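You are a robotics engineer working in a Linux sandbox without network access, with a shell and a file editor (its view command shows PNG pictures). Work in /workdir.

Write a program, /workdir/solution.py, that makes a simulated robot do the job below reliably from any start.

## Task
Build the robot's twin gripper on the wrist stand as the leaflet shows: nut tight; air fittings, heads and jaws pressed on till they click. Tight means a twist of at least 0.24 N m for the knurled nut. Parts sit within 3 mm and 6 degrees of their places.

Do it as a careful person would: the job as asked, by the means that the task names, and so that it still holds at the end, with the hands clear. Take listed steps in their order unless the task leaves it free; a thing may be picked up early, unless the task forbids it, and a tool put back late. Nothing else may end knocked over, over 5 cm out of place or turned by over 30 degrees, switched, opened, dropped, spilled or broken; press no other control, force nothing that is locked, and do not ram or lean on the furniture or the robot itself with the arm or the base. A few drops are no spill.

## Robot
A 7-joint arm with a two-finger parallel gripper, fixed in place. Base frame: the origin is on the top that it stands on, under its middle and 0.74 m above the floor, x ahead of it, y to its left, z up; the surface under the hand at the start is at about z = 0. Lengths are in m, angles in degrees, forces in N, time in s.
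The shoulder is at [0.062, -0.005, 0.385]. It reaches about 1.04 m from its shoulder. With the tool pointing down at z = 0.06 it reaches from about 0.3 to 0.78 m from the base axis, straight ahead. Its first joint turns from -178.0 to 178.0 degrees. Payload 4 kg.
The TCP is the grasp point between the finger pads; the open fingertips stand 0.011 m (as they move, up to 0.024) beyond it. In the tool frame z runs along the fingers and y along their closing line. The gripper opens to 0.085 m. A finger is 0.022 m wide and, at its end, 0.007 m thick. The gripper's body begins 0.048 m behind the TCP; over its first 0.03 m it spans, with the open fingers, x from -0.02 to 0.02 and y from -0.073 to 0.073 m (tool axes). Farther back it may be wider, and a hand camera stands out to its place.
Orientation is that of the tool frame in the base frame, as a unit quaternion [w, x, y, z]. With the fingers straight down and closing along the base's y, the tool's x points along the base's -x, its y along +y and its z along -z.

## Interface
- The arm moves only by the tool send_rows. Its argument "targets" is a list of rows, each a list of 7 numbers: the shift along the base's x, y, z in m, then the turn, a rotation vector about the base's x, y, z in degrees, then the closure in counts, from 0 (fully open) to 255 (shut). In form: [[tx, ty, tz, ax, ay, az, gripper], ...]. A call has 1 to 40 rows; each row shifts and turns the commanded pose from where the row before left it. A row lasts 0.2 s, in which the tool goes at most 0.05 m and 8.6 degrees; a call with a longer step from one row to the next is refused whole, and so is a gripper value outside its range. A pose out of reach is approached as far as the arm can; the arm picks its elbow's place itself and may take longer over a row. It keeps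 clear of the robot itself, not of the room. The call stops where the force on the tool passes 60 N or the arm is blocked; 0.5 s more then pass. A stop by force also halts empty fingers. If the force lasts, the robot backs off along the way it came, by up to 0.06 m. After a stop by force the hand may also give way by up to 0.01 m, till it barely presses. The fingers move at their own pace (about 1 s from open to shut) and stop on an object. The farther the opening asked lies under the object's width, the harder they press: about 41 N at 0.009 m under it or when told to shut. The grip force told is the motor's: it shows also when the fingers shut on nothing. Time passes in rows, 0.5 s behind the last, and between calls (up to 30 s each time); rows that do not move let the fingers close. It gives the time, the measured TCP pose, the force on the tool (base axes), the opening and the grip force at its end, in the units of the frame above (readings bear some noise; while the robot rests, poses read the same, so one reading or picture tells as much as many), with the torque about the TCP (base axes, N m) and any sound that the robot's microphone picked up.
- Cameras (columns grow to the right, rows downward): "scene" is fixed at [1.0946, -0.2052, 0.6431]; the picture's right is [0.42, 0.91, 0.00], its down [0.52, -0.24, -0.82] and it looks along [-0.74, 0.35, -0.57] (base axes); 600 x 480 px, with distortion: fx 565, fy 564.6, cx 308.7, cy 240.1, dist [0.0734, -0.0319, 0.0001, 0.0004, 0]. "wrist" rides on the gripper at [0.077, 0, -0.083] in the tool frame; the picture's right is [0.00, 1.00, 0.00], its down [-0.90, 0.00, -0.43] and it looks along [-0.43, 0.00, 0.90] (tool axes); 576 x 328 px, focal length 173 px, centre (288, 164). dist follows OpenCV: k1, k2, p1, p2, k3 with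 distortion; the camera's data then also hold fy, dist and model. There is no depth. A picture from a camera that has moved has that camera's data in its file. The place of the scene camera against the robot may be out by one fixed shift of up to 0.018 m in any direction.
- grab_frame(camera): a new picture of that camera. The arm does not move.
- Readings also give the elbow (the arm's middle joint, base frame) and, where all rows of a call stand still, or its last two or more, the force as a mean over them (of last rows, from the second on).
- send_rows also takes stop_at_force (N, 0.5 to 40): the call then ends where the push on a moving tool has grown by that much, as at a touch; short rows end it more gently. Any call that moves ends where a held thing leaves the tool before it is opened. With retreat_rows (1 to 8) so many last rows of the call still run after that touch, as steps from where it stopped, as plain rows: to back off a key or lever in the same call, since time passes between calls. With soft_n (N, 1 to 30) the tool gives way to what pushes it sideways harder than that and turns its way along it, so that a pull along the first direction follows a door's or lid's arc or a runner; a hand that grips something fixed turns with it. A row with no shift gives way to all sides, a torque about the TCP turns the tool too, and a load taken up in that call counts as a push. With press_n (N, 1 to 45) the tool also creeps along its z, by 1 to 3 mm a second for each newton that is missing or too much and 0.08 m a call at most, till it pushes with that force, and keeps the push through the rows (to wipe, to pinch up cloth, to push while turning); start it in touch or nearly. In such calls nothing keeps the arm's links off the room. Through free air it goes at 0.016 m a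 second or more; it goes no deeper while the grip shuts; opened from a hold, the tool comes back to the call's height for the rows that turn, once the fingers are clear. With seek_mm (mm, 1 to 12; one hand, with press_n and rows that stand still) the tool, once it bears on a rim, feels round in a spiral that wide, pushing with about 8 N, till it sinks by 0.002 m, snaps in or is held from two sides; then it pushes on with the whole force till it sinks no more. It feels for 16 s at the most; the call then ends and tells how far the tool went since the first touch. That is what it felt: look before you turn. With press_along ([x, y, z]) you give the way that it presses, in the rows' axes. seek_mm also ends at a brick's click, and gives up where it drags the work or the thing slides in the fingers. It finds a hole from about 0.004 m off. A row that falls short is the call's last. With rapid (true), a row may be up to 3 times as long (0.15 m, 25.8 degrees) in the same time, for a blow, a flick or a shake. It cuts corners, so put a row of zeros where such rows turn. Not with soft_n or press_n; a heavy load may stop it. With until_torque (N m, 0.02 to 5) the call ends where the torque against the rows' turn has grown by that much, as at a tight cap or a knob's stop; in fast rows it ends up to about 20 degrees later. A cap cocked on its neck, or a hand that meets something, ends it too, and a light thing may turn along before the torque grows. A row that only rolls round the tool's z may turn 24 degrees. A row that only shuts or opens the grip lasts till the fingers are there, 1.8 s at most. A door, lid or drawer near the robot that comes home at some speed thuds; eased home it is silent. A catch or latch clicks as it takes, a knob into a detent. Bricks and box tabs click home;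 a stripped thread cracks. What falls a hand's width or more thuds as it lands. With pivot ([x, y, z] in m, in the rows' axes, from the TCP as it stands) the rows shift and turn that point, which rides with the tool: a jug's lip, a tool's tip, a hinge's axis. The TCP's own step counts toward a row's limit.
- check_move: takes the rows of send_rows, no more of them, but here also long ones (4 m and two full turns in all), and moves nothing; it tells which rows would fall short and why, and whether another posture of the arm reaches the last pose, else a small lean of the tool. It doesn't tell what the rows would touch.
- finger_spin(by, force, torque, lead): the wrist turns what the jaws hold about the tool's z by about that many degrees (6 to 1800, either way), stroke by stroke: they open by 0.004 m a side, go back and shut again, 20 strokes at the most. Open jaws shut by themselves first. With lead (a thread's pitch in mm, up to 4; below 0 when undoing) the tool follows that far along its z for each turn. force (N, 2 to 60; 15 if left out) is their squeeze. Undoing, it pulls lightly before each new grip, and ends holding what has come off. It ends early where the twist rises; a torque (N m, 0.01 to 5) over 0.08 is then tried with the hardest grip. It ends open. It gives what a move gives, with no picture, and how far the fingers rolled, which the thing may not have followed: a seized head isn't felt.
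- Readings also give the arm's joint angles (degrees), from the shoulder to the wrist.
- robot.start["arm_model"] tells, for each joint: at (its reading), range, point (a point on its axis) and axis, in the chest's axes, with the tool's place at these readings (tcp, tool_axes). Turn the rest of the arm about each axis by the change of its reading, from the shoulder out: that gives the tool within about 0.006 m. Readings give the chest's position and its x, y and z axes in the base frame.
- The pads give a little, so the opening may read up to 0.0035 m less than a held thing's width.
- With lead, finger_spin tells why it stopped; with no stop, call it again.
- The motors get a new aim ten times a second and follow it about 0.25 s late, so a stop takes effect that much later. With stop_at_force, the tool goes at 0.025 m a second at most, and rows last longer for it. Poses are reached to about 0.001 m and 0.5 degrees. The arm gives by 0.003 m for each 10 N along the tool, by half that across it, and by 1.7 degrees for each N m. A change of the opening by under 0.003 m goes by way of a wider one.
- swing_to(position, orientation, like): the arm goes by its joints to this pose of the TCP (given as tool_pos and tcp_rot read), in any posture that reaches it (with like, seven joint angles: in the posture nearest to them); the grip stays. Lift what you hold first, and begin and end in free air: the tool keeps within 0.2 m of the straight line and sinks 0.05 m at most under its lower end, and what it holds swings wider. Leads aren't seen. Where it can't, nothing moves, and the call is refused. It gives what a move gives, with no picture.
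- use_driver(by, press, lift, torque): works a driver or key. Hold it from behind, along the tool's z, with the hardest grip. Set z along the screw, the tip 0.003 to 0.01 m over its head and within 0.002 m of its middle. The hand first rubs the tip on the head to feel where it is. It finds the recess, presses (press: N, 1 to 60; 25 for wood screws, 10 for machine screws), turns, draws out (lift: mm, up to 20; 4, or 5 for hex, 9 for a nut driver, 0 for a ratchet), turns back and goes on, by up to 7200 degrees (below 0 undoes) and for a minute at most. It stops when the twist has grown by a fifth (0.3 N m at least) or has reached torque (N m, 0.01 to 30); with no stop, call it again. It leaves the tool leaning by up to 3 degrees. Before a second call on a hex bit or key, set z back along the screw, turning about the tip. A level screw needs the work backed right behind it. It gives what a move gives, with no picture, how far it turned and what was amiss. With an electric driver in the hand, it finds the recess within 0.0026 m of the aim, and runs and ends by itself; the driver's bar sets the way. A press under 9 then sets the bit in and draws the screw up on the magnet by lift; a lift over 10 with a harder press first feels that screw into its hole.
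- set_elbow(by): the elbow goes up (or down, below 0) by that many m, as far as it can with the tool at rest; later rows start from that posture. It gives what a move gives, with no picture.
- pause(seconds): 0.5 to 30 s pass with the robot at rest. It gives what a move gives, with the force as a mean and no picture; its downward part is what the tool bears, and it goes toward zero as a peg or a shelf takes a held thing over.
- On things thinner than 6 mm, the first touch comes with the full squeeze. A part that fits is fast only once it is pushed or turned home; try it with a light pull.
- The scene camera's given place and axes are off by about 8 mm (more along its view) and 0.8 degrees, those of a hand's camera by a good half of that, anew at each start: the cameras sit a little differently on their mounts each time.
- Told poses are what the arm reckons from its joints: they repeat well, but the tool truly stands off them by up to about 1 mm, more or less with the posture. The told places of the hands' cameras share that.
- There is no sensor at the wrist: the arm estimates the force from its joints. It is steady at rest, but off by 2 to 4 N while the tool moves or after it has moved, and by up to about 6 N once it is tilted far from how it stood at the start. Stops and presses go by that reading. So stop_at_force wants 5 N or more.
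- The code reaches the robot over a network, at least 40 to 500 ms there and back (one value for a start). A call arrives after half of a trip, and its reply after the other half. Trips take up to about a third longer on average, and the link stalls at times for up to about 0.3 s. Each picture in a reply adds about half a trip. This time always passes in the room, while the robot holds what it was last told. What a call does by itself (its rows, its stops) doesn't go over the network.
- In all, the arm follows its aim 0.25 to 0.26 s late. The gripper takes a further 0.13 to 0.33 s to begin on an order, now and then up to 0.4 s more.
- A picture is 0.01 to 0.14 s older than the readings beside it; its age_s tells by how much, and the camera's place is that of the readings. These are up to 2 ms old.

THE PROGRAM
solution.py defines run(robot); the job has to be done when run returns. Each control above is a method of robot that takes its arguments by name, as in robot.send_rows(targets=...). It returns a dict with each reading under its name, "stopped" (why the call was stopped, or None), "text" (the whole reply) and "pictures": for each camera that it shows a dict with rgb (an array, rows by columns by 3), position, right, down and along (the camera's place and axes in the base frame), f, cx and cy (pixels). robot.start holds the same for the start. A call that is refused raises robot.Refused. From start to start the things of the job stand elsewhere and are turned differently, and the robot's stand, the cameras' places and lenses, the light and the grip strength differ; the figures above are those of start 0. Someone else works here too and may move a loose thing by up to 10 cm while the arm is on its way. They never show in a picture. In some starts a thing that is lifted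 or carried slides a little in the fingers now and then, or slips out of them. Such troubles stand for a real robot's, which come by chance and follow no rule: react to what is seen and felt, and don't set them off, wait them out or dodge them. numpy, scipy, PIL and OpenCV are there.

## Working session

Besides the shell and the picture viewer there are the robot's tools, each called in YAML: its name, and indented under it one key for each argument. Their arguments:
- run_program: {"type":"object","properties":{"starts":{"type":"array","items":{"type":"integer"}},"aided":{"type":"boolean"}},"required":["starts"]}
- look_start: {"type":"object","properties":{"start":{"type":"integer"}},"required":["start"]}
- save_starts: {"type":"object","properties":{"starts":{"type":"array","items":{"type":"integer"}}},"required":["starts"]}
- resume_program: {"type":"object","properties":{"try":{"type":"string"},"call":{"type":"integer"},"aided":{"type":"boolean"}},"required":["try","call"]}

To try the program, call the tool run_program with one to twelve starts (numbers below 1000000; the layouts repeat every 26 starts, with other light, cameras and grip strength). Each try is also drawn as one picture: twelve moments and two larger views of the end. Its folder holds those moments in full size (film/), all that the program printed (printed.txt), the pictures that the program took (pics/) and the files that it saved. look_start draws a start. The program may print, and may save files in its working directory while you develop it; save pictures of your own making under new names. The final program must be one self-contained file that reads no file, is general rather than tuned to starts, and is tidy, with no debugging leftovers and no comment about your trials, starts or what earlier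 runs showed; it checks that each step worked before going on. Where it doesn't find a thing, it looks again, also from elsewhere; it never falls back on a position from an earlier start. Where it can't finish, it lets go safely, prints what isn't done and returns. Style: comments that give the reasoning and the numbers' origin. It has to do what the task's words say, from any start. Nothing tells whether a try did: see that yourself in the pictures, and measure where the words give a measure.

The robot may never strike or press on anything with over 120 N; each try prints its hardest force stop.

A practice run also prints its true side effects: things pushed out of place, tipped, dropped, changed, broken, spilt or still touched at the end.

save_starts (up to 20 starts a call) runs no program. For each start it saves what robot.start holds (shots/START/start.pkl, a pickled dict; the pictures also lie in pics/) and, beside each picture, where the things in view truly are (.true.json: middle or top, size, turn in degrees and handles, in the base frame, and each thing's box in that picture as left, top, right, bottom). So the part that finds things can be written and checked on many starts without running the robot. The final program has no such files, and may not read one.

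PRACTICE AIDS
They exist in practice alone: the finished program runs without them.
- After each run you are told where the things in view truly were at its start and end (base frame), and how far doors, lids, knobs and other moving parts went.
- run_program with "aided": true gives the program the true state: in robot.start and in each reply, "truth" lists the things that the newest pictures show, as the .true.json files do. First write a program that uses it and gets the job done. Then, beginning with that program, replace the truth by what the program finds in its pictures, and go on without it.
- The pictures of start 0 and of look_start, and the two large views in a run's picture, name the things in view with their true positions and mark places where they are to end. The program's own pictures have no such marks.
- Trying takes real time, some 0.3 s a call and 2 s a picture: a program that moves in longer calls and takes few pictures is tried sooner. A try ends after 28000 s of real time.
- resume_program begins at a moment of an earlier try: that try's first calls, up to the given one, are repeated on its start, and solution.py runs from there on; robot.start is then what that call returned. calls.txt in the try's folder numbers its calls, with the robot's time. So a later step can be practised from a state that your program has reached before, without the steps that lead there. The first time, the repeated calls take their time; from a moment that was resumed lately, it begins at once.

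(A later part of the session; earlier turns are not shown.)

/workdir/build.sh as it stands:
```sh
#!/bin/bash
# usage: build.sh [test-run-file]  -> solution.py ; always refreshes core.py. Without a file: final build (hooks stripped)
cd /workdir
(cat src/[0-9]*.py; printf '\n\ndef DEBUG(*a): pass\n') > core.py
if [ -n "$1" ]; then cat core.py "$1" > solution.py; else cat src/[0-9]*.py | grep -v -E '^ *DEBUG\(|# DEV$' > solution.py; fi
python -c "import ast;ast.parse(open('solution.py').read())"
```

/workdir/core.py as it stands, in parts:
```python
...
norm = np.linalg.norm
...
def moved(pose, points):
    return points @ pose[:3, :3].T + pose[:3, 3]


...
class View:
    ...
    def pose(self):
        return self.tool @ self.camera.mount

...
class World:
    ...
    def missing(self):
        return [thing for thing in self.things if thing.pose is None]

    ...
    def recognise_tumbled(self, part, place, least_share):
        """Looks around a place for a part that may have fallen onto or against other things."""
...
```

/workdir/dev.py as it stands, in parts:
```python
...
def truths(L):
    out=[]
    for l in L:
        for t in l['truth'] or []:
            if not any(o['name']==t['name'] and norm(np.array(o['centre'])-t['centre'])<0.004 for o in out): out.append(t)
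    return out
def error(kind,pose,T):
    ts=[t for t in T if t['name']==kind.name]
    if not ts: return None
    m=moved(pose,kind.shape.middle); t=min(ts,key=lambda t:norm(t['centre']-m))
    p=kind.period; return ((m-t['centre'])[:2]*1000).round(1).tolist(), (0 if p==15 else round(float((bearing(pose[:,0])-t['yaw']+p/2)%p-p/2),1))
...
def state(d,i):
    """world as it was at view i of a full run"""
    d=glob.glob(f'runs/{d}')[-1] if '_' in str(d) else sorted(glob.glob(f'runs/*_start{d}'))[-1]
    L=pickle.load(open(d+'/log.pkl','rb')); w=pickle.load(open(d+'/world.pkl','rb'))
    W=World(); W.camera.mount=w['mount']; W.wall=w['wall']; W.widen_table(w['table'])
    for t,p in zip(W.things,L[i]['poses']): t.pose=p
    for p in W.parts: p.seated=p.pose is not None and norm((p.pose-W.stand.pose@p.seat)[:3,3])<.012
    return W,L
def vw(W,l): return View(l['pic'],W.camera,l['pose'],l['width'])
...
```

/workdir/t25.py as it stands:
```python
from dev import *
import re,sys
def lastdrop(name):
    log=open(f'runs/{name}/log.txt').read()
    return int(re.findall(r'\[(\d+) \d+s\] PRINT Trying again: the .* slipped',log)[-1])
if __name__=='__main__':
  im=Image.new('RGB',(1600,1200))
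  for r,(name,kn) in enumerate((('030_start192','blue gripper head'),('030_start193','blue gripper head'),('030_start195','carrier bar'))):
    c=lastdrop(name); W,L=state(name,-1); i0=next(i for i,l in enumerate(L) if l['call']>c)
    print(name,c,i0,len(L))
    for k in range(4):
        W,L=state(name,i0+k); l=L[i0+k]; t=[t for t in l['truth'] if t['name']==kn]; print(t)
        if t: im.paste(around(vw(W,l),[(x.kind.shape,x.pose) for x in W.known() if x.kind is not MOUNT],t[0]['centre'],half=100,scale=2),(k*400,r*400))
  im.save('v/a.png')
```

View /workdir/v/a.png

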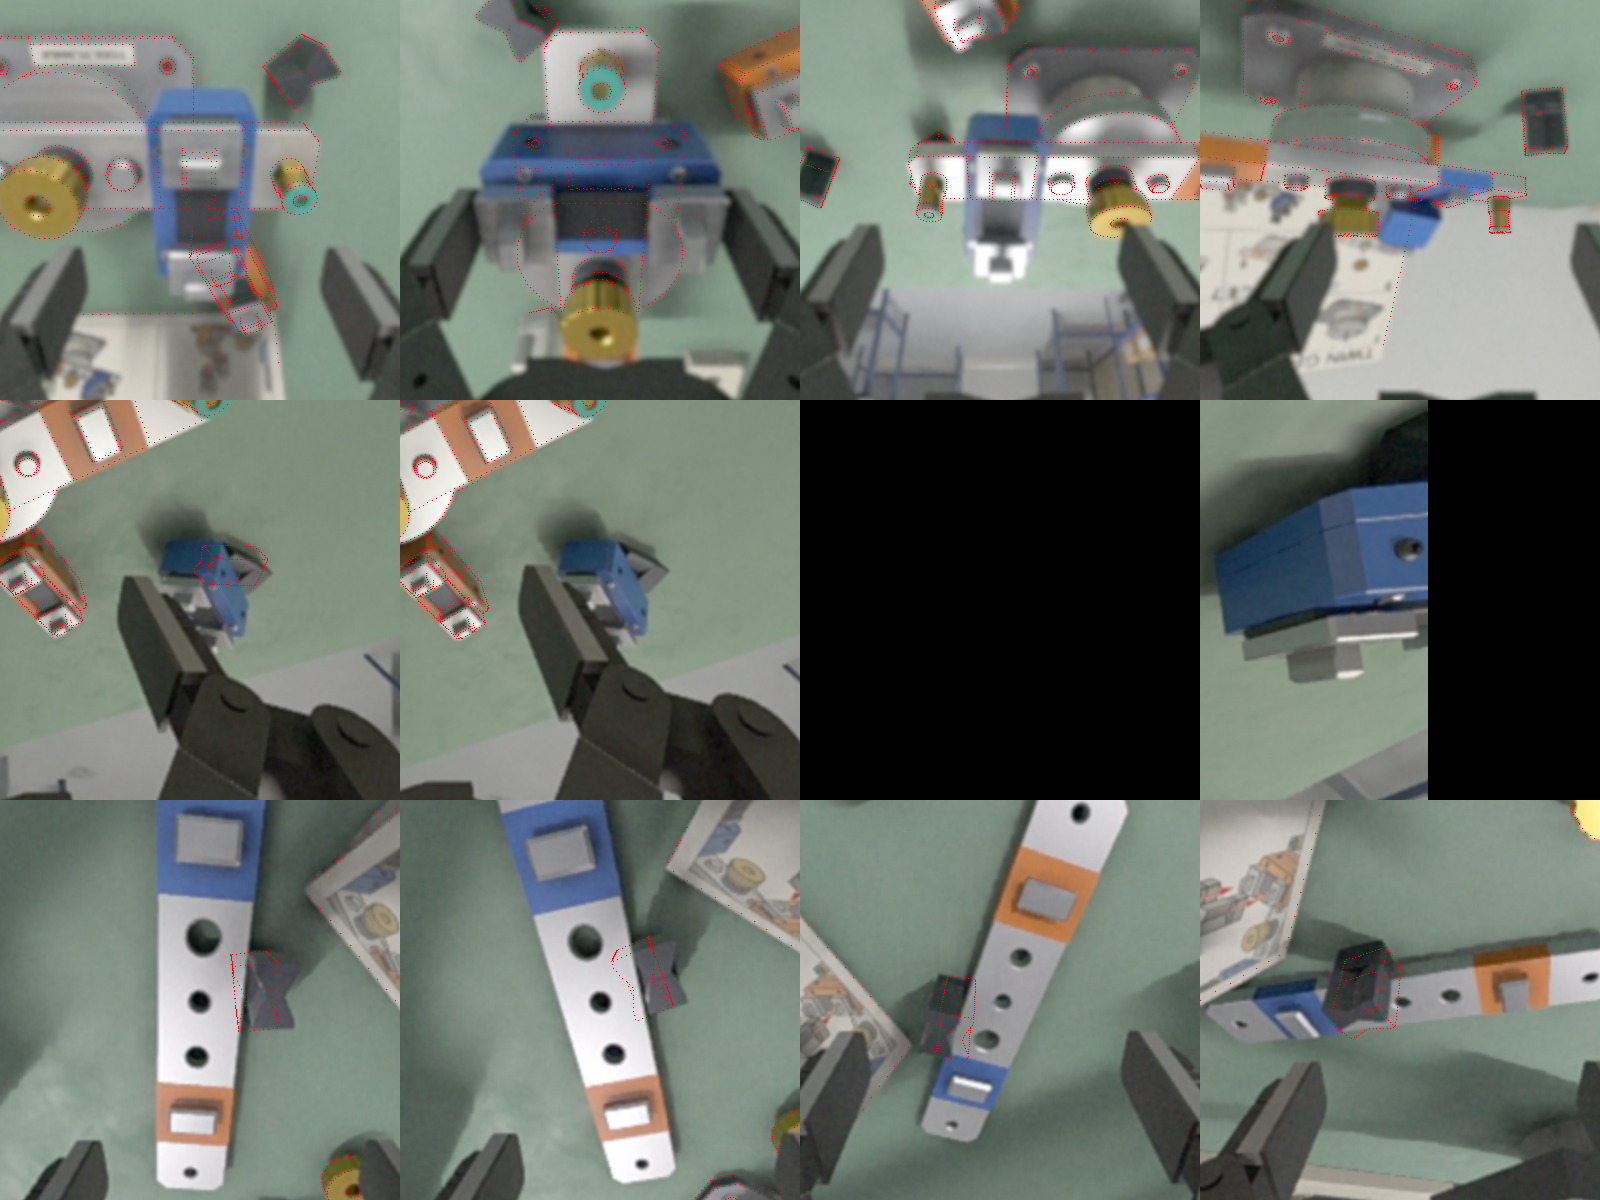

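```bash
cd /workdir && cp -r src v/src_ctx10_start && for r in 192 193 195; do echo == $r; grep -n -A14 "FORCED DROP" runs/030_start$r/log.txt | tail -22 | cut -c1-220; done; cat src/30_vision.py
```

```text
== 192
87-[263 826s] confirm v60 blue gripper head [437.3  88.9   0.1] moved [0.1 0.  0. ] err (array([-0.5, -0.1, -0.5]), -0.0) cost 2.4 lean 5 spin 99 seat True w42 off0 pitch 0
88-[266 833s] closed 42.0 None F [0.  1.8 2.4] grip 25.5
89-[267 833s] grasped v61 [0. 0. 0.] 0.64 err (array([-0.2, -0.2, -0.5]), 0.1)
90-[272 841s] held v62 [-0.2  0.   0.5] 0.65  [-0.2  0.   0.6] 0.66 err (array([-0.1, -1. , -0.2]), 0.2)
91-[272 841s] seat v62 [-0.4 -0.1 -0.1  0.4] 0.7 held err (array([-0.1, -1. , -0.2]), 0.2)
92-[273 843s] push [ 0.6  0.2 12.6] aim [ 0.  0. 13.] F [ 0.3  0.8 -0.2]  42.0
93-[274 845s] push [ 0.8 -0.2  5.8] aim [0. 0. 3.] F [-0.6 -0.6  5.3]  42.0
94:[275 846s] FORCED DROP blue gripper head [620.6 204.4  78.7]
95-[276 848s] PRINT Trying again: the blue gripper head slipped out of the fingers.
96-[282 857s]   * send_rows {} None snap
97-[285 862s]   * send_rows {} None pop
98-[311 927s] recovered v70 blue gripper head 0 None cpu 213
99-[330 976s] recovered v77 blue gripper head 1 None cpu 234
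100-[351 1028s] recovered v84 blue gripper head 2 None cpu 257
101-[374 1092s] recovered v91 blue gripper head 3 None cpu 286
102-[408 1175s] recovered v98 blue gripper head 4 None cpu 318
103-[408 1175s] FAIL Traceback (most recent call last):
104-  File "solution.py", line 2695, in run
105-    else: s.survey(); s.assemble()
106-                      ~~~~~~~~~~^^
107-  File "solution.py", line 2571, in assemble
108-    self.fit(part)
== 193
116-[501 1053s]   * send_rows {'stop_at_force': 10} stopped in row 9: the force on the tool changed by as much as was asked; the commanded pose now lies on the row's line, as far along as the tool got None
117-[501 1053s] push [ 0.4 -0.1 -0. ] aim [0. 0. 0.] F [-2.  -0.2  1.8]  36.1
118-[506 1060s] seat v88 [-0.7  0.3 -0.5 -0.8] 0.7 held err (array([-0.1,  0.3,  0. ]), 0)
119-[508 1130s] push [ 0.2 -0.4 -2.9] aim [ 0.2 -0.4 -2.9] F [-0.7 -0.4  0.6]  54.0
120-[509 1193s] push [ 0.3 -0.  -7.4] aim [ 0.3 -0.  -7.4] F [0.8 1.3 0.6]  54.0
121-[510 1253s] push [ 1.9  0.5 -8.9] aim [ 1.9  0.5 -8.9] F [-2.3  0.6  0.5]  54.0
--
152:[561 1375s] FORCED DROP blue gripper head [362.9 197.4 125. ]
153-[562 1377s] PRINT Trying again: the blue gripper head slipped out of the fingers.
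154-[593 1461s] recovered v107 blue gripper head 0 None cpu 187
155-[614 1529s] recovered v114 blue gripper head 1 None cpu 217
156-[636 1602s] recovered v121 blue gripper head 2 None cpu 255
157-[655 1678s] recovered v128 blue gripper head 3 None cpu 303
158-[679 1768s] recovered v135 blue gripper head 4 None cpu 348
159-[679 1768s] FAIL Traceback (most recent call last):
160-  File "solution.py", line 2695, in run
161-    else: s.survey(); s.assemble()
162-                      ~~~~~~~~~~^^
163-  File "solution.py", line 2571, in assemble
164-    self.fit(part)
165-    ~~~~~~~~^^^^^^
166-  File "solution.py", line 2520, in fit
== 195
46-[227 427s] grasped v43 [0. 0. 0.] 0.74 err (array([-0.4,  0.3, -0.6]), 0.0)
47-[246 456s] held v44 [-0.   0.   0.1] 0.95  [-0.1  0.   0.3] 0.95 err (array([-0.2, -0.7, -0.2]), -0.9)
48-[248 460s]   * send_rows {'stop_at_force': 8} stopped in row 11: the force on the tool changed by as much as was asked; the commanded pose now lies on the row's line, as far along as the tool got None
49-[248 460s] push [-0.2  0.6 -0.1] aim [ 0.   0.  -0.1] F [0.6 0.3 0.7]  28.1
50-[264 498s] confirm v45 carrier bar [ 39.7 377.4   0.1] moved [ 0.2 -0.7  0. ] err (array([-0.1, -0.3, -0.4]), -0.1) cost 2.4 lean 0 spin 10 seat True w44 off0 pitch 0
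51-[267 504s] closed 44.0 None F [ 0.5 -1.   2.3] grip 20.3
52-[268 504s] grasped v46 [0. 0. 0.] 0.86 err (array([-0.2, -0.1, -0.4]), -0.1)
53:[270 508s] FORCED DROP carrier bar [188.4 355.1  84.7]
54-[271 510s] PRINT Trying again: the carrier bar slipped out of the fingers.
55-[296 585s] recovered v54 carrier bar 0 None cpu 136
56-[319 657s] recovered v61 carrier bar 1 None cpu 174
57-[343 737s] recovered v68 carrier bar 2 None cpu 219
58-[366 815s] recovered v75 carrier bar 3 None cpu 275
59-[388 901s] recovered v82 carrier bar 4 None cpu 327
60-[388 901s] FAIL Traceback (most recent call last):
61-  File "solution.py", line 2695, in run
62-    else: s.survey(); s.assemble()
63-                      ~~~~~~~~~~^^
64-  File "solution.py", line 2571, in assemble
65-    self.fit(part)
66-    ~~~~~~~~^^^^^^
67-  File "solution.py", line 2520, in fit
# ---------------------------------------------------------------- pictures

# The hand camera as the task gives it; it is tilted by 25.5 degrees toward the fingers.
CAMERA_MOUNT = shift(0.077, 0, -0.084) @ turn("y", -25.5) @ turn("z", 90)


class Camera:
    """Where the hand camera sits on the tool; calibrated anew at each start."""

    def __init__(self):
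        self.mount = CAMERA_MOUNT


class View:
    """A picture of the hand camera, with the tool's pose and opening at that moment."""

    def __init__(self, picture, camera, tool, opening):
        self.camera, self.tool, self.opening = camera, tool, opening
        self.focal = picture["f"]
        self.centre = np.array([picture["cx"], picture["cy"]]) - 0.5   # as an array index
        self.size = np.array(picture["rgb"].shape[1::-1])
        self.image = cv2.GaussianBlur(picture["rgb"].astype(np.float32), (0, 0), 0.6)
        self.colours, self.brightness, self.bare = colour_bins(self.image)

    @property
    def pose(self):
        return self.tool @ self.camera.mount

    def imagined_at(self, tool):
        """The same view from another tool pose, to tell what would be in sight there."""
        view = copy.copy(self)
        view.tool = tool
        return view

    def pixels(self, points):
        """Where points in the camera's frame show; those behind it land far outside."""
        return self.focal * points[..., :2] / np.maximum(points[..., 2:], 1e-4) + self.centre

    def cover(self, solid, pose):
        """The rows and columns that each piece of a solid covers."""
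        to_camera = inverse(self.pose) @ pose
        for hull in solid.hulls:
            corners = moved(to_camera, hull.points)
            if corners[:, 2].min() < 0.01:
                # Cut off what is behind the camera, along lines between the corners.
                steps = np.linspace(0, 1, 12)[:, None, None, None]
                corners = (corners + steps * (corners[:, None] - corners)).reshape(-1, 3)
                corners = corners[corners[:, 2] > 0.01]
            pixels = np.rint(self.pixels(corners)).astype(np.int32)
            low = np.maximum(pixels.min(0, initial=9999), 0)
            size = np.minimum(pixels.max(0, initial=-1) + 1, self.size) - low
            mask = np.zeros(np.maximum(size[::-1], 0), np.uint8)
            if mask.size:
                cv2.fillConvexPoly(mask, cv2.convexHull(np.int32(pixels - low)), 1)
            yield rows + low[1], columns + low[0]

    def paint(self, mask, solid, pose, value):
        for where in self.cover(solid, pose):
            mask[where] = value

    def render(self, labels, depth, shape, pose):
        """Draws a shape where it is nearest. A label is a piece's number * 32 + a colour row."""
        to_camera, number = inverse(self.pose) @ pose, labels.max() // 32
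        for planes, material, (rows, columns) in zip(np.split(shape.planes, shape.starts[1:]),
                                                     shape.made_of, self.cover(shape, pose)):
            number += 1
            turned = planes @ inverse(to_camera)
            front = turned[:, 3] > 0
            if len(rows) and front.any():
                rays = np.column_stack([columns, rows, rows]) - np.append(self.centre, 0)
                rays[:, 2] = self.focal
                # A ray enters a convex piece where it has crossed the last face that fronts it.
                entries = turned[front, 3] / np.maximum(rays @ -turned[front, :3].T, 1e-6)
                upward = (planes[front, :3] @ pose[2, :3] > 0.45)[entries.argmax(1)]
                distance = entries.max(1) * self.focal
                nearest = distance < depth[rows, columns]
                where = rows[nearest], columns[nearest]
                labels[where] = number * 32 + 2 * material + upward[nearest]
                depth[where] = distance[nearest]

    @cached_property
    def busy(self):
        """Pixels near a change in brightness that is steeper than a shadow's (12% a pixel)."""
        slopes = np.gradient(np.log(self.image.mean(2) + 6))
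        return cv2.dilate(np.uint8(np.hypot(*slopes) > 0.12), np.ones((3, 3))) > 0

    def find_edges(self, pixels, normals, reach):
        """The offset along each normal to the best edge within reach, and its contrast."""
        offsets = np.arange(-reach - 1, reach + 1.01, 0.25)
        lines = pixels[:, None] + offsets[:, None] * normals[:, None]
        sideways = normals[:, None, ::-1] * [-0.7, 0.7]
        profiles = sum(cv2.remap(self.image, (lines + k * sideways).astype(np.float32), None,
                                 cv2.INTER_CUBIC) for k in (-1, 0, 1)) / 3
        slope = norm(profiles[:, 4:] - profiles[:, :-4], axis=2) / self.brightness
        before, here, after = slope[:, :-2], slope[:, 1:-1], slope[:, 2:]
        offsets = offsets[3:-3]
        merit = here * ((here > before) & (here >= after)) * np.exp(-(offsets / reach) ** 2)
        best = np.arange(len(pixels)), merit.argmax(1)
        bend = np.minimum(before[best] - 2 * here[best] + after[best], -1e-9)
        offset = offsets[best[1]] + 0.125 * (before[best] - after[best]) / bend
        contrast = here[best] * (merit[best] > 0)
        return offset * (contrast > 0), contrast


class Evidence:
    """A view, set against what it would show if there were nothing but the known things."""

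    def __init__(self, view, table, things):
        self.view = view
        labels = np.zeros(view.colours.shape, np.uint16)
        self.depth = np.full(labels.shape, np.inf, np.float32)
        view.paint(labels, table, np.eye(4), 32 + TABLE_ROW)
        # The leaflet shows all the parts' colours, so like the robot it tells nothing (label 0).
        for thing in things:
            if thing.kind in (LEAFLET, MOUNT):
                view.paint(labels, thing.kind.shape, thing.pose, 0)
            else:
                view.render(labels, self.depth, thing.kind.shape, thing.pose)
        view.paint(labels, hand(view.opening, whole=False), view.tool, 0)
        square = np.ones((5, 5))
        self.telling = ((cv2.erode(labels, square) == cv2.dilate(labels, square))
                        & (labels > 0) & (view.colours > 0))
        # Steel on steel has no colour of its own, but it breaks up a face that should be plain.
        self.rival = (BEHIND_PART[labels % 32, view.colours]
                      * ~(view.busy & (labels % 2 == 1)) + ODD_COLOUR)
        self.foreign = self.telling & (self.rival < 2 * ODD_COLOUR)

    def locate(self, points):
        """Row and column of points in the base frame, and whether these pixels tell of them."""
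        points = moved(np.float32(inverse(self.view.pose)), points)
        pixels = np.rint(self.view.pixels(points)).astype(int)
        kept = np.clip(pixels, 2, self.view.size - 3)
        where = kept[..., 1], kept[..., 0]
        return where, ((pixels == kept).all(-1) & self.telling[where]
                       & (points[..., 2] < self.depth[where] + 3 * MM))


@dataclass
class Sighting:
    """A shape in a view. `place` turns the unknowns into its pose in the camera's frame."""
    view: View
    shape: Shape
    place: callable
    others: list        # (solid, pose in the base frame) of all that may hide it

    def edge_points(self, unknowns):
        """Indices of the shape's edge points that should show in the picture."""
        place = self.place(unknowns)
        shown = self.shape.outline(inverse(place)[:3, 3])
        points = moved(place, self.shape.edges[shown])
        pixels = self.view.pixels(points)
        free = ((pixels > 4) & (pixels < self.view.size - 5)).all(1)
        fingers = hand(self.view.opening, whole=False), self.view.tool
        sight = place[:3, :3] @ self.shape.middle + place[:3, 3]
        for solid, pose in self.others + [fingers]:
            back = inverse(pose) @ self.view.pose
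            middle = moved(inverse(back), solid.middle)
            nearest = np.clip(middle @ sight / (sight @ sight), 0, 1) * sight
            if free.any() and norm(middle - nearest) < solid.radius + self.shape.radius:
                free[free] = ~solid.hides(moved(back, points[free]), back[:3, 3])
        return shown[free]


def fit_edges(sightings, spread, reaches):
    """Finds the unknowns that lay the shapes' edges on those in the pictures.

    The unknowns start at 0 and are expected within `spread`. Each round looks for edges
    within the next of `reaches` (pixels). Returns the unknowns and the share of the
    shapes' edges that the pictures bear out.
    """
    spread = np.array(spread, float)
    scaled, borne_out = np.zeros(len(spread)), 0.0
    for reach in reaches:
        slopes, misses, shares, contrasts = [], [], [], []
        for sighting in sightings:
            unknowns, view, shape = scaled * spread, sighting.view, sighting.shape
            shown = sighting.edge_points(unknowns)
            if len(shown) == 0:
                continue
            points, place = shape.edges[shown], sighting.place(unknowns)
            pixels = view.pixels(moved(place, points))
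            runs = view.pixels(moved(place, points + shape.runs[shown])) - pixels
            lengths = norm(runs, axis=1) + 1e-9
            normals = runs[:, ::-1] * [-1, 1] / lengths[:, None]
            miss, contrast = view.find_edges(pixels, normals, reach)
            # Points nearer than 2 pixels tell the same; grain alone gives a contrast of 0.03.
            share = np.minimum(lengths / 2, 1)
            shares.append(share)
            contrasts.append(contrast)
            misses.append(miss)
            slopes.append(np.column_stack([
                ((view.pixels(moved(sighting.place(unknowns + step), points)) - pixels)
                 * normals).sum(1) * 100 for step in np.diag(spread / 100)]))
        if not misses:
            return scaled * spread, 0.0
        slope, miss, share, contrast = map(np.concatenate, (slopes, misses, shares, contrasts))
        weight = share * np.clip((contrast - 0.035) / 0.1, 0, 1)
        change, noise = np.zeros(len(spread)), max(reach / 4, 0.4)
        for _ in range(6):
            # Cauchy weights: shadows and chamfers give edges that aren't in the shapes.
            trust = weight / (noise ** 2 + (miss - slope @ change) ** 2) / 4
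            change = np.linalg.solve((slope.T * trust) @ slope + np.eye(len(spread)),
                                     (slope.T * trust) @ miss - scaled)
        scaled = scaled + change
        met = (contrast > 0.05) & (np.abs(miss - slope @ change) < 0.8)
        borne_out = share[met].sum() / share.sum()
    return scaled * spread, borne_out


def match_colours(shape, poses, evidence, count):
    """How well the shape's colours agree with the evidence, for each of the poses.

    `count` points of the surface are tried. Returns three sums over pixels: the agreement
    (-1 to 1 for each), the area that could be judged, and the area that faces the cameras.
    """
    chosen = np.linspace(0, len(shape.skin) - 1, count).astype(int)
    patch = shape.step ** 2 * len(shape.skin) / count
    axes = np.float32(poses[:, :3, :3].transpose(0, 2, 1))
    points = np.float32(shape.skin[chosen] @ axes + poses[:, None, :3, 3])
    normals = np.float32(shape.normals[chosen]) @ axes
    rows = 2 * shape.materials[chosen] + (normals[..., 2] > 0.45)
    sums = np.zeros((3, len(poses)))
    for one in evidence:
        rays = np.float32(one.view.pose[:3, 3]) - points
        area = (np.maximum(np.einsum("pnk,pnk->pn", rays, normals), 0)
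                * np.einsum("pnk,pnk->pn", rays, rays) ** -1.5 * patch * one.view.focal ** 2)
        where, seen = one.locate(points)
        own, rival = ON_PART[rows, one.view.colours[where]], one.rival[where]
        agreement = seen * (own - rival) / (own + rival)
        # In front of a thing of a like colour, a pixel can't be judged.
        judged = np.where(np.isinf(one.depth[where]), seen, np.abs(agreement))
        sums += [(area * factor).sum(1) for factor in (agreement, judged, 1)]
    return sums


def spill_over(shape, pose, evidence):
    """The share of the pixels around the shape that are foreign: high if it's part of more."""
    around = []
    for one in evidence:
        mask = np.zeros(one.telling.shape, np.uint8)
        one.view.paint(mask, shape, pose, 1)
        ring = cv2.dilate(mask, np.ones((11, 11))) > cv2.dilate(mask, np.ones((5, 5)))
        around.append(one.foreign[ring & one.telling])
    around = np.concatenate(around)
    return around.sum() / (len(around) + 1)
```

```bash
cd /workdir && cat > t26.py <<'EOF'
# replay recovery recognition on logged views after the last drop
from dev import *
import re,sys
from t25 import lastdrop
np.set_printoptions(precision=3,suppress=True,linewidth=200)
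def dbg(thing,pose=None,*a):
    if not isinstance(thing,str) and thing.kind.name==kn and VERB: print('   ',moved(pose,thing.kind.shape.middle),pose[2,:3],np.array(a))
core.DEBUG=dbg
VERB=len(sys.argv)>2
name={'192':'030_start192','193':'030_start193','195':'030_start195'}[sys.argv[1]]
kn='carrier bar' if '195' in name else 'blue gripper head'
c=lastdrop(name); W,L=state(name,-1); i0=next(i for i,l in enumerate(L) if l['call']>c)
log=open(f'runs/{name}/log.txt').read()
ends=[int(x) for x in re.findall(r'recovered v(\d+)',log) if int(x)>=i0]
for n,e in enumerate(ends):
    W,L=state(name,e-4); part=next(p for p in W.parts if p.kind.name==kn)
    W.views=[vw(W,l) for l in L[max(i0,e-4-20):e-3]]
    T=truths(L[e-6:e+1]); t=[t for t in T if t['name']==kn]
    # the place looked around: where the three looks point
    A=sum(np.eye(3)-np.outer(l['pose'][:3,2],l['pose'][:3,2]) for l in L[e-6:e-3]); b=sum((np.eye(3)-np.outer(l['pose'][:3,2],l['pose'][:3,2]))@l['pose'][:3,3] for l in L[e-6:e-3])
    place=np.linalg.lstsq(A,b,rcond=1e-3)[0]
    t0=time.time(); print(n,'place',place,'true',t and t[0]['centre'],'missing',[m.kind.name for m in W.missing()])
    W.recognise_tumbled(part,place,0.6 if n<3 else 0.4)
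    print('  ->',None if part.pose is None else (part.middle,part.pose[2,:3]),round(time.time()-t0),[m.kind.name for m in W.missing()],[(p.kind.name,error(p.kind,p.pose,T)) for p in W.parts if p.pose is not None and not p.seated and t and norm(p.middle-t[0]['centre'])<.1],flush=True)
EOF
export OMP_NUM_THREADS=1; ./build.sh src/t_full.py; (python t26.py 195 v > v/o195.txt 2>&1 &) ; python t26.py 193 v 2>&1 | cut -c1-220 | tail -60; cat v/o195.txt | cut -c1-200 | head -60
```

```text
0 place [0.364 0.197 0.015] true [0.444, 0.002, 0.035] missing ['blue gripper head', 'black vee jaw']
    [ 0.44  -0.008  0.028] [0. 0. 1.] [1585.744 2821.708    0.283    0.698    0.439   -0.   ]
    [ 0.438 -0.007  0.028] [0. 0. 1.] [1538.716 2823.769    0.253    0.717    0.427   -0.   ]
    [0.441 0.001 0.021] [-1.  0.  0.] [1684.151 3416.597    0.282    0.752    0.342   -0.   ]
    [0.476 0.005 0.021] [-1.  0.  0.] [1449.492 3371.322    0.216    1.       0.375   -0.   ]
    [0.442 0.    0.021] [-1.  0.  0.] [1665.175 3261.987    0.246    0.787    0.316   -0.   ]
    [0.437 0.01  0.042] [0. 1. 0.] [1077.63  3667.413    0.221    0.619    0.274   -0.   ]
    [0.449 0.003 0.042] [0. 1. 0.] [1556.19  3385.964    0.254    0.786    0.413   -0.   ]
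    [ 0.439 -0.041  0.042] [0. 1. 0.] [ 546.561 1094.415    0.284    0.303    0.68    -0.   ]
    [0.451 0.009 0.028] [-0.  0. -1.] [1113.85  4114.255    0.229    0.85     0.405   -0.   ]
    [ 0.441 -0.038  0.028] [-0.  0. -1.] [ 311.457 1311.946    0.334    0.489    0.727   -0.   ]
    [0.331 0.201 0.018] [0.549 0.754 0.361] [-1.646  2.704  0.391  0.059  0.023  0.032]
  -> None 8 ['blue gripper head', 'black vee jaw'] []
1 place [ 0.464 -0.076  0.014] true [0.444, 0.002, 0.035] missing ['blue gripper head', 'black vee jaw']
    [0.433 0.002 0.028] [0. 0. 1.] [ 3456.341 12503.081     0.251     1.        0.416    -0.   ]
    [0.443 0.003 0.021] [-1.  0.  0.] [ 6072.049 12565.824     0.299     1.        0.382    -0.   ]
    [ 0.453 -0.009  0.042] [0. 1. 0.] [ 1872.649 11455.184     0.209     1.        0.387    -0.   ]
    [0.456 0.002 0.028] [-0.  0. -1.] [ 3799.039 13417.492     0.265     1.        0.221    -0.   ]
    [0.438 0.007 0.023] [-0.417 -0.734  0.536] [4807.216 9167.156    0.261    1.       0.346    0.029]
    [0.429 0.029 0.013] [ 0.176 -0.789  0.589] [2585.494 6880.938    0.255    1.       0.341    0.038]
  -> None 6 ['blue gripper head', 'black vee jaw'] []
2 place [0.43  0.015 0.001] true [0.444, 0.002, 0.035] missing ['blue gripper head', 'black vee jaw']
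    [0.44  0.003 0.028] [0. 0. 1.] [ 9459.168 24287.443     0.313     1.        0.434    -0.   ]
    [0.447 0.003 0.021] [-1.  0.  0.] [14841.365 23991.202     0.25      1.        0.377    -0.   ]
    [0.451 0.018 0.042] [0. 1. 0.] [ 3193.692 24636.811     0.235     1.        0.366    -0.   ]
    [0.449 0.005 0.028] [-0.  0. -1.] [ 9338.528 26941.322     0.216     1.        0.299    -0.   ]
    [0.346 0.19  0.082] [-0.704  0.515 -0.489] [ -5.621 142.597   0.428   0.056   0.036   0.009]
    [0.396 0.147 0.147] [-0.506  0.492 -0.708] [-68.355 400.043   0.221   0.037   0.019  -0.015]
    [0.356 0.162 0.119] [ 0.705  0.13  -0.697] [-121.089  390.095    0.204    0.023    0.071   -0.002]
    [0.461 0.213 0.112] [-0.446  0.677 -0.585] [-5.086 53.524  0.273  0.032  0.055  0.003]
  -> None 9 ['blue gripper head', 'black vee jaw'] []
3 place [0.363 0.197 0.016] true [0.444, 0.002, 0.035] missing ['blue gripper head', 'black vee jaw']
    [ 0.444 -0.001  0.028] [0. 0. 1.] [ 6059.112 15541.095     0.317     1.        0.32     -0.   ]
    [ 0.45  -0.002  0.021] [-1.  0.  0.] [ 7362.737 13956.778     0.386     1.        0.37     -0.   ]
    [ 0.451 -0.007  0.021] [-1.  0.  0.] [ 7400.158 13310.095     0.361     1.        0.439    -0.   ]
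    [0.447 0.021 0.042] [0. 1. 0.] [ 3826.305 15855.391     0.258     1.        0.396    -0.   ]
    [0.443 0.006 0.028] [-0.  0. -1.] [ 5153.013 17266.51      0.249     1.        0.171    -0.   ]
    [0.344 0.207 0.046] [-0.69   0.236  0.684] [180.918 233.232   0.226   0.079   0.025   0.016]
    [0.483 0.181 0.167] [-0.426  0.634  0.645] [ -16.416 3857.981    0.175    0.158    0.      -0.022]
  -> None 11 ['blue gripper head', 'black vee jaw'] []
4 place [0.35  0.075 0.001] true [0.444, 0.002, 0.035] missing ['blue gripper head', 'black vee jaw']
    [ 0.444 -0.005  0.028] [0. 0. 1.] [ 4440.238 11397.904     0.26      1.        0.388    -0.   ]
    [ 0.453 -0.006  0.021] [-1.  0.  0.] [ 4308.246 10641.374     0.222     1.        0.359    -0.   ]
    [0.445 0.021 0.042] [0. 1. 0.] [ 1609.856 13421.843     0.225     1.        0.258    -0.   ]
    [0.445 0.006 0.028] [-0.  0. -1.] [ 3783.8   13022.933     0.205     1.        0.138    -0.   ]
    [0.345 0.173 0.035] [ 0.017 -0.831  0.556] [ 358.762 1425.079    0.32     0.143    0.084    0.015]
  -> None 10 ['blue gripper head', 'black vee jaw'] []
0 place [0.189 0.355 0.015] true [0.154, 0.368, 0.011] missing ['carrier bar']
    [0.154 0.367 0.011] [0. 0. 1.] [20401.966 23950.931     0.897     0.89      0.043     0.007]
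    [0.063 0.472 0.011] [0. 0. 1.] [6146.857 9888.868    0.682    0.895    0.185    0.006]
    [0.154 0.367 0.011] [ 0.  0. -1.] [15373.873 26263.289     0.491     0.938     0.039     0.007]
    [0.07  0.457 0.099] [-0.733 -0.149  0.664] [-103725.939  105979.408       0.085       0.814       0.086       0.002]
    [0.157 0.414 0.14 ] [-0.84  -0.541 -0.045] [-36998.818 108618.876      0.172      0.648      0.17      -0.01 ]
    [0.085 0.414 0.095] [-0.78   0.594  0.194] [-49213.004  52337.725      0.153      0.909      0.113      0.014]
    [0.147 0.414 0.15 ] [-0.999  0.003  0.042] [-21890.807  32564.007      0.251      0.609      0.26      -0.006]
    [0.154 0.367 0.01 ] [-0.    -0.005  1.   ] [20524.961 23948.319     0.864     0.896     0.022     0.007]
    [0.07  0.457 0.099] [-0.733 -0.149  0.664] [-103725.939  105979.408       0.085       0.814       0.086       0.002]
    [0.062 0.428 0.105] [-0.69  -0.525 -0.498] [-3009.891  3027.601     0.07      0.542     0.133    -0.01 ]
    [0.138 0.401 0.093] [-0.958 -0.021 -0.286] [-161746.027  172584.697       0.231       0.616       0.217       0.029]
    [0.147 0.414 0.15 ] [-0.999  0.003  0.042] [-21890.807  32564.007      0.251      0.609      0.26      -0.006]
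    [0.332 0.305 0.106] [-0.454 -0.868 -0.2  ] [-135.074  153.356    0.232    0.547    0.058    0.009]
    [0.154 0.367 0.01 ] [-0.    -0.005  1.   ] [20524.961 23948.319     0.864     0.896     0.022     0.007]
  -> None 35 ['carrier bar'] [('black vee jaw', ([-5.8, -6.4], 6.2))]
```

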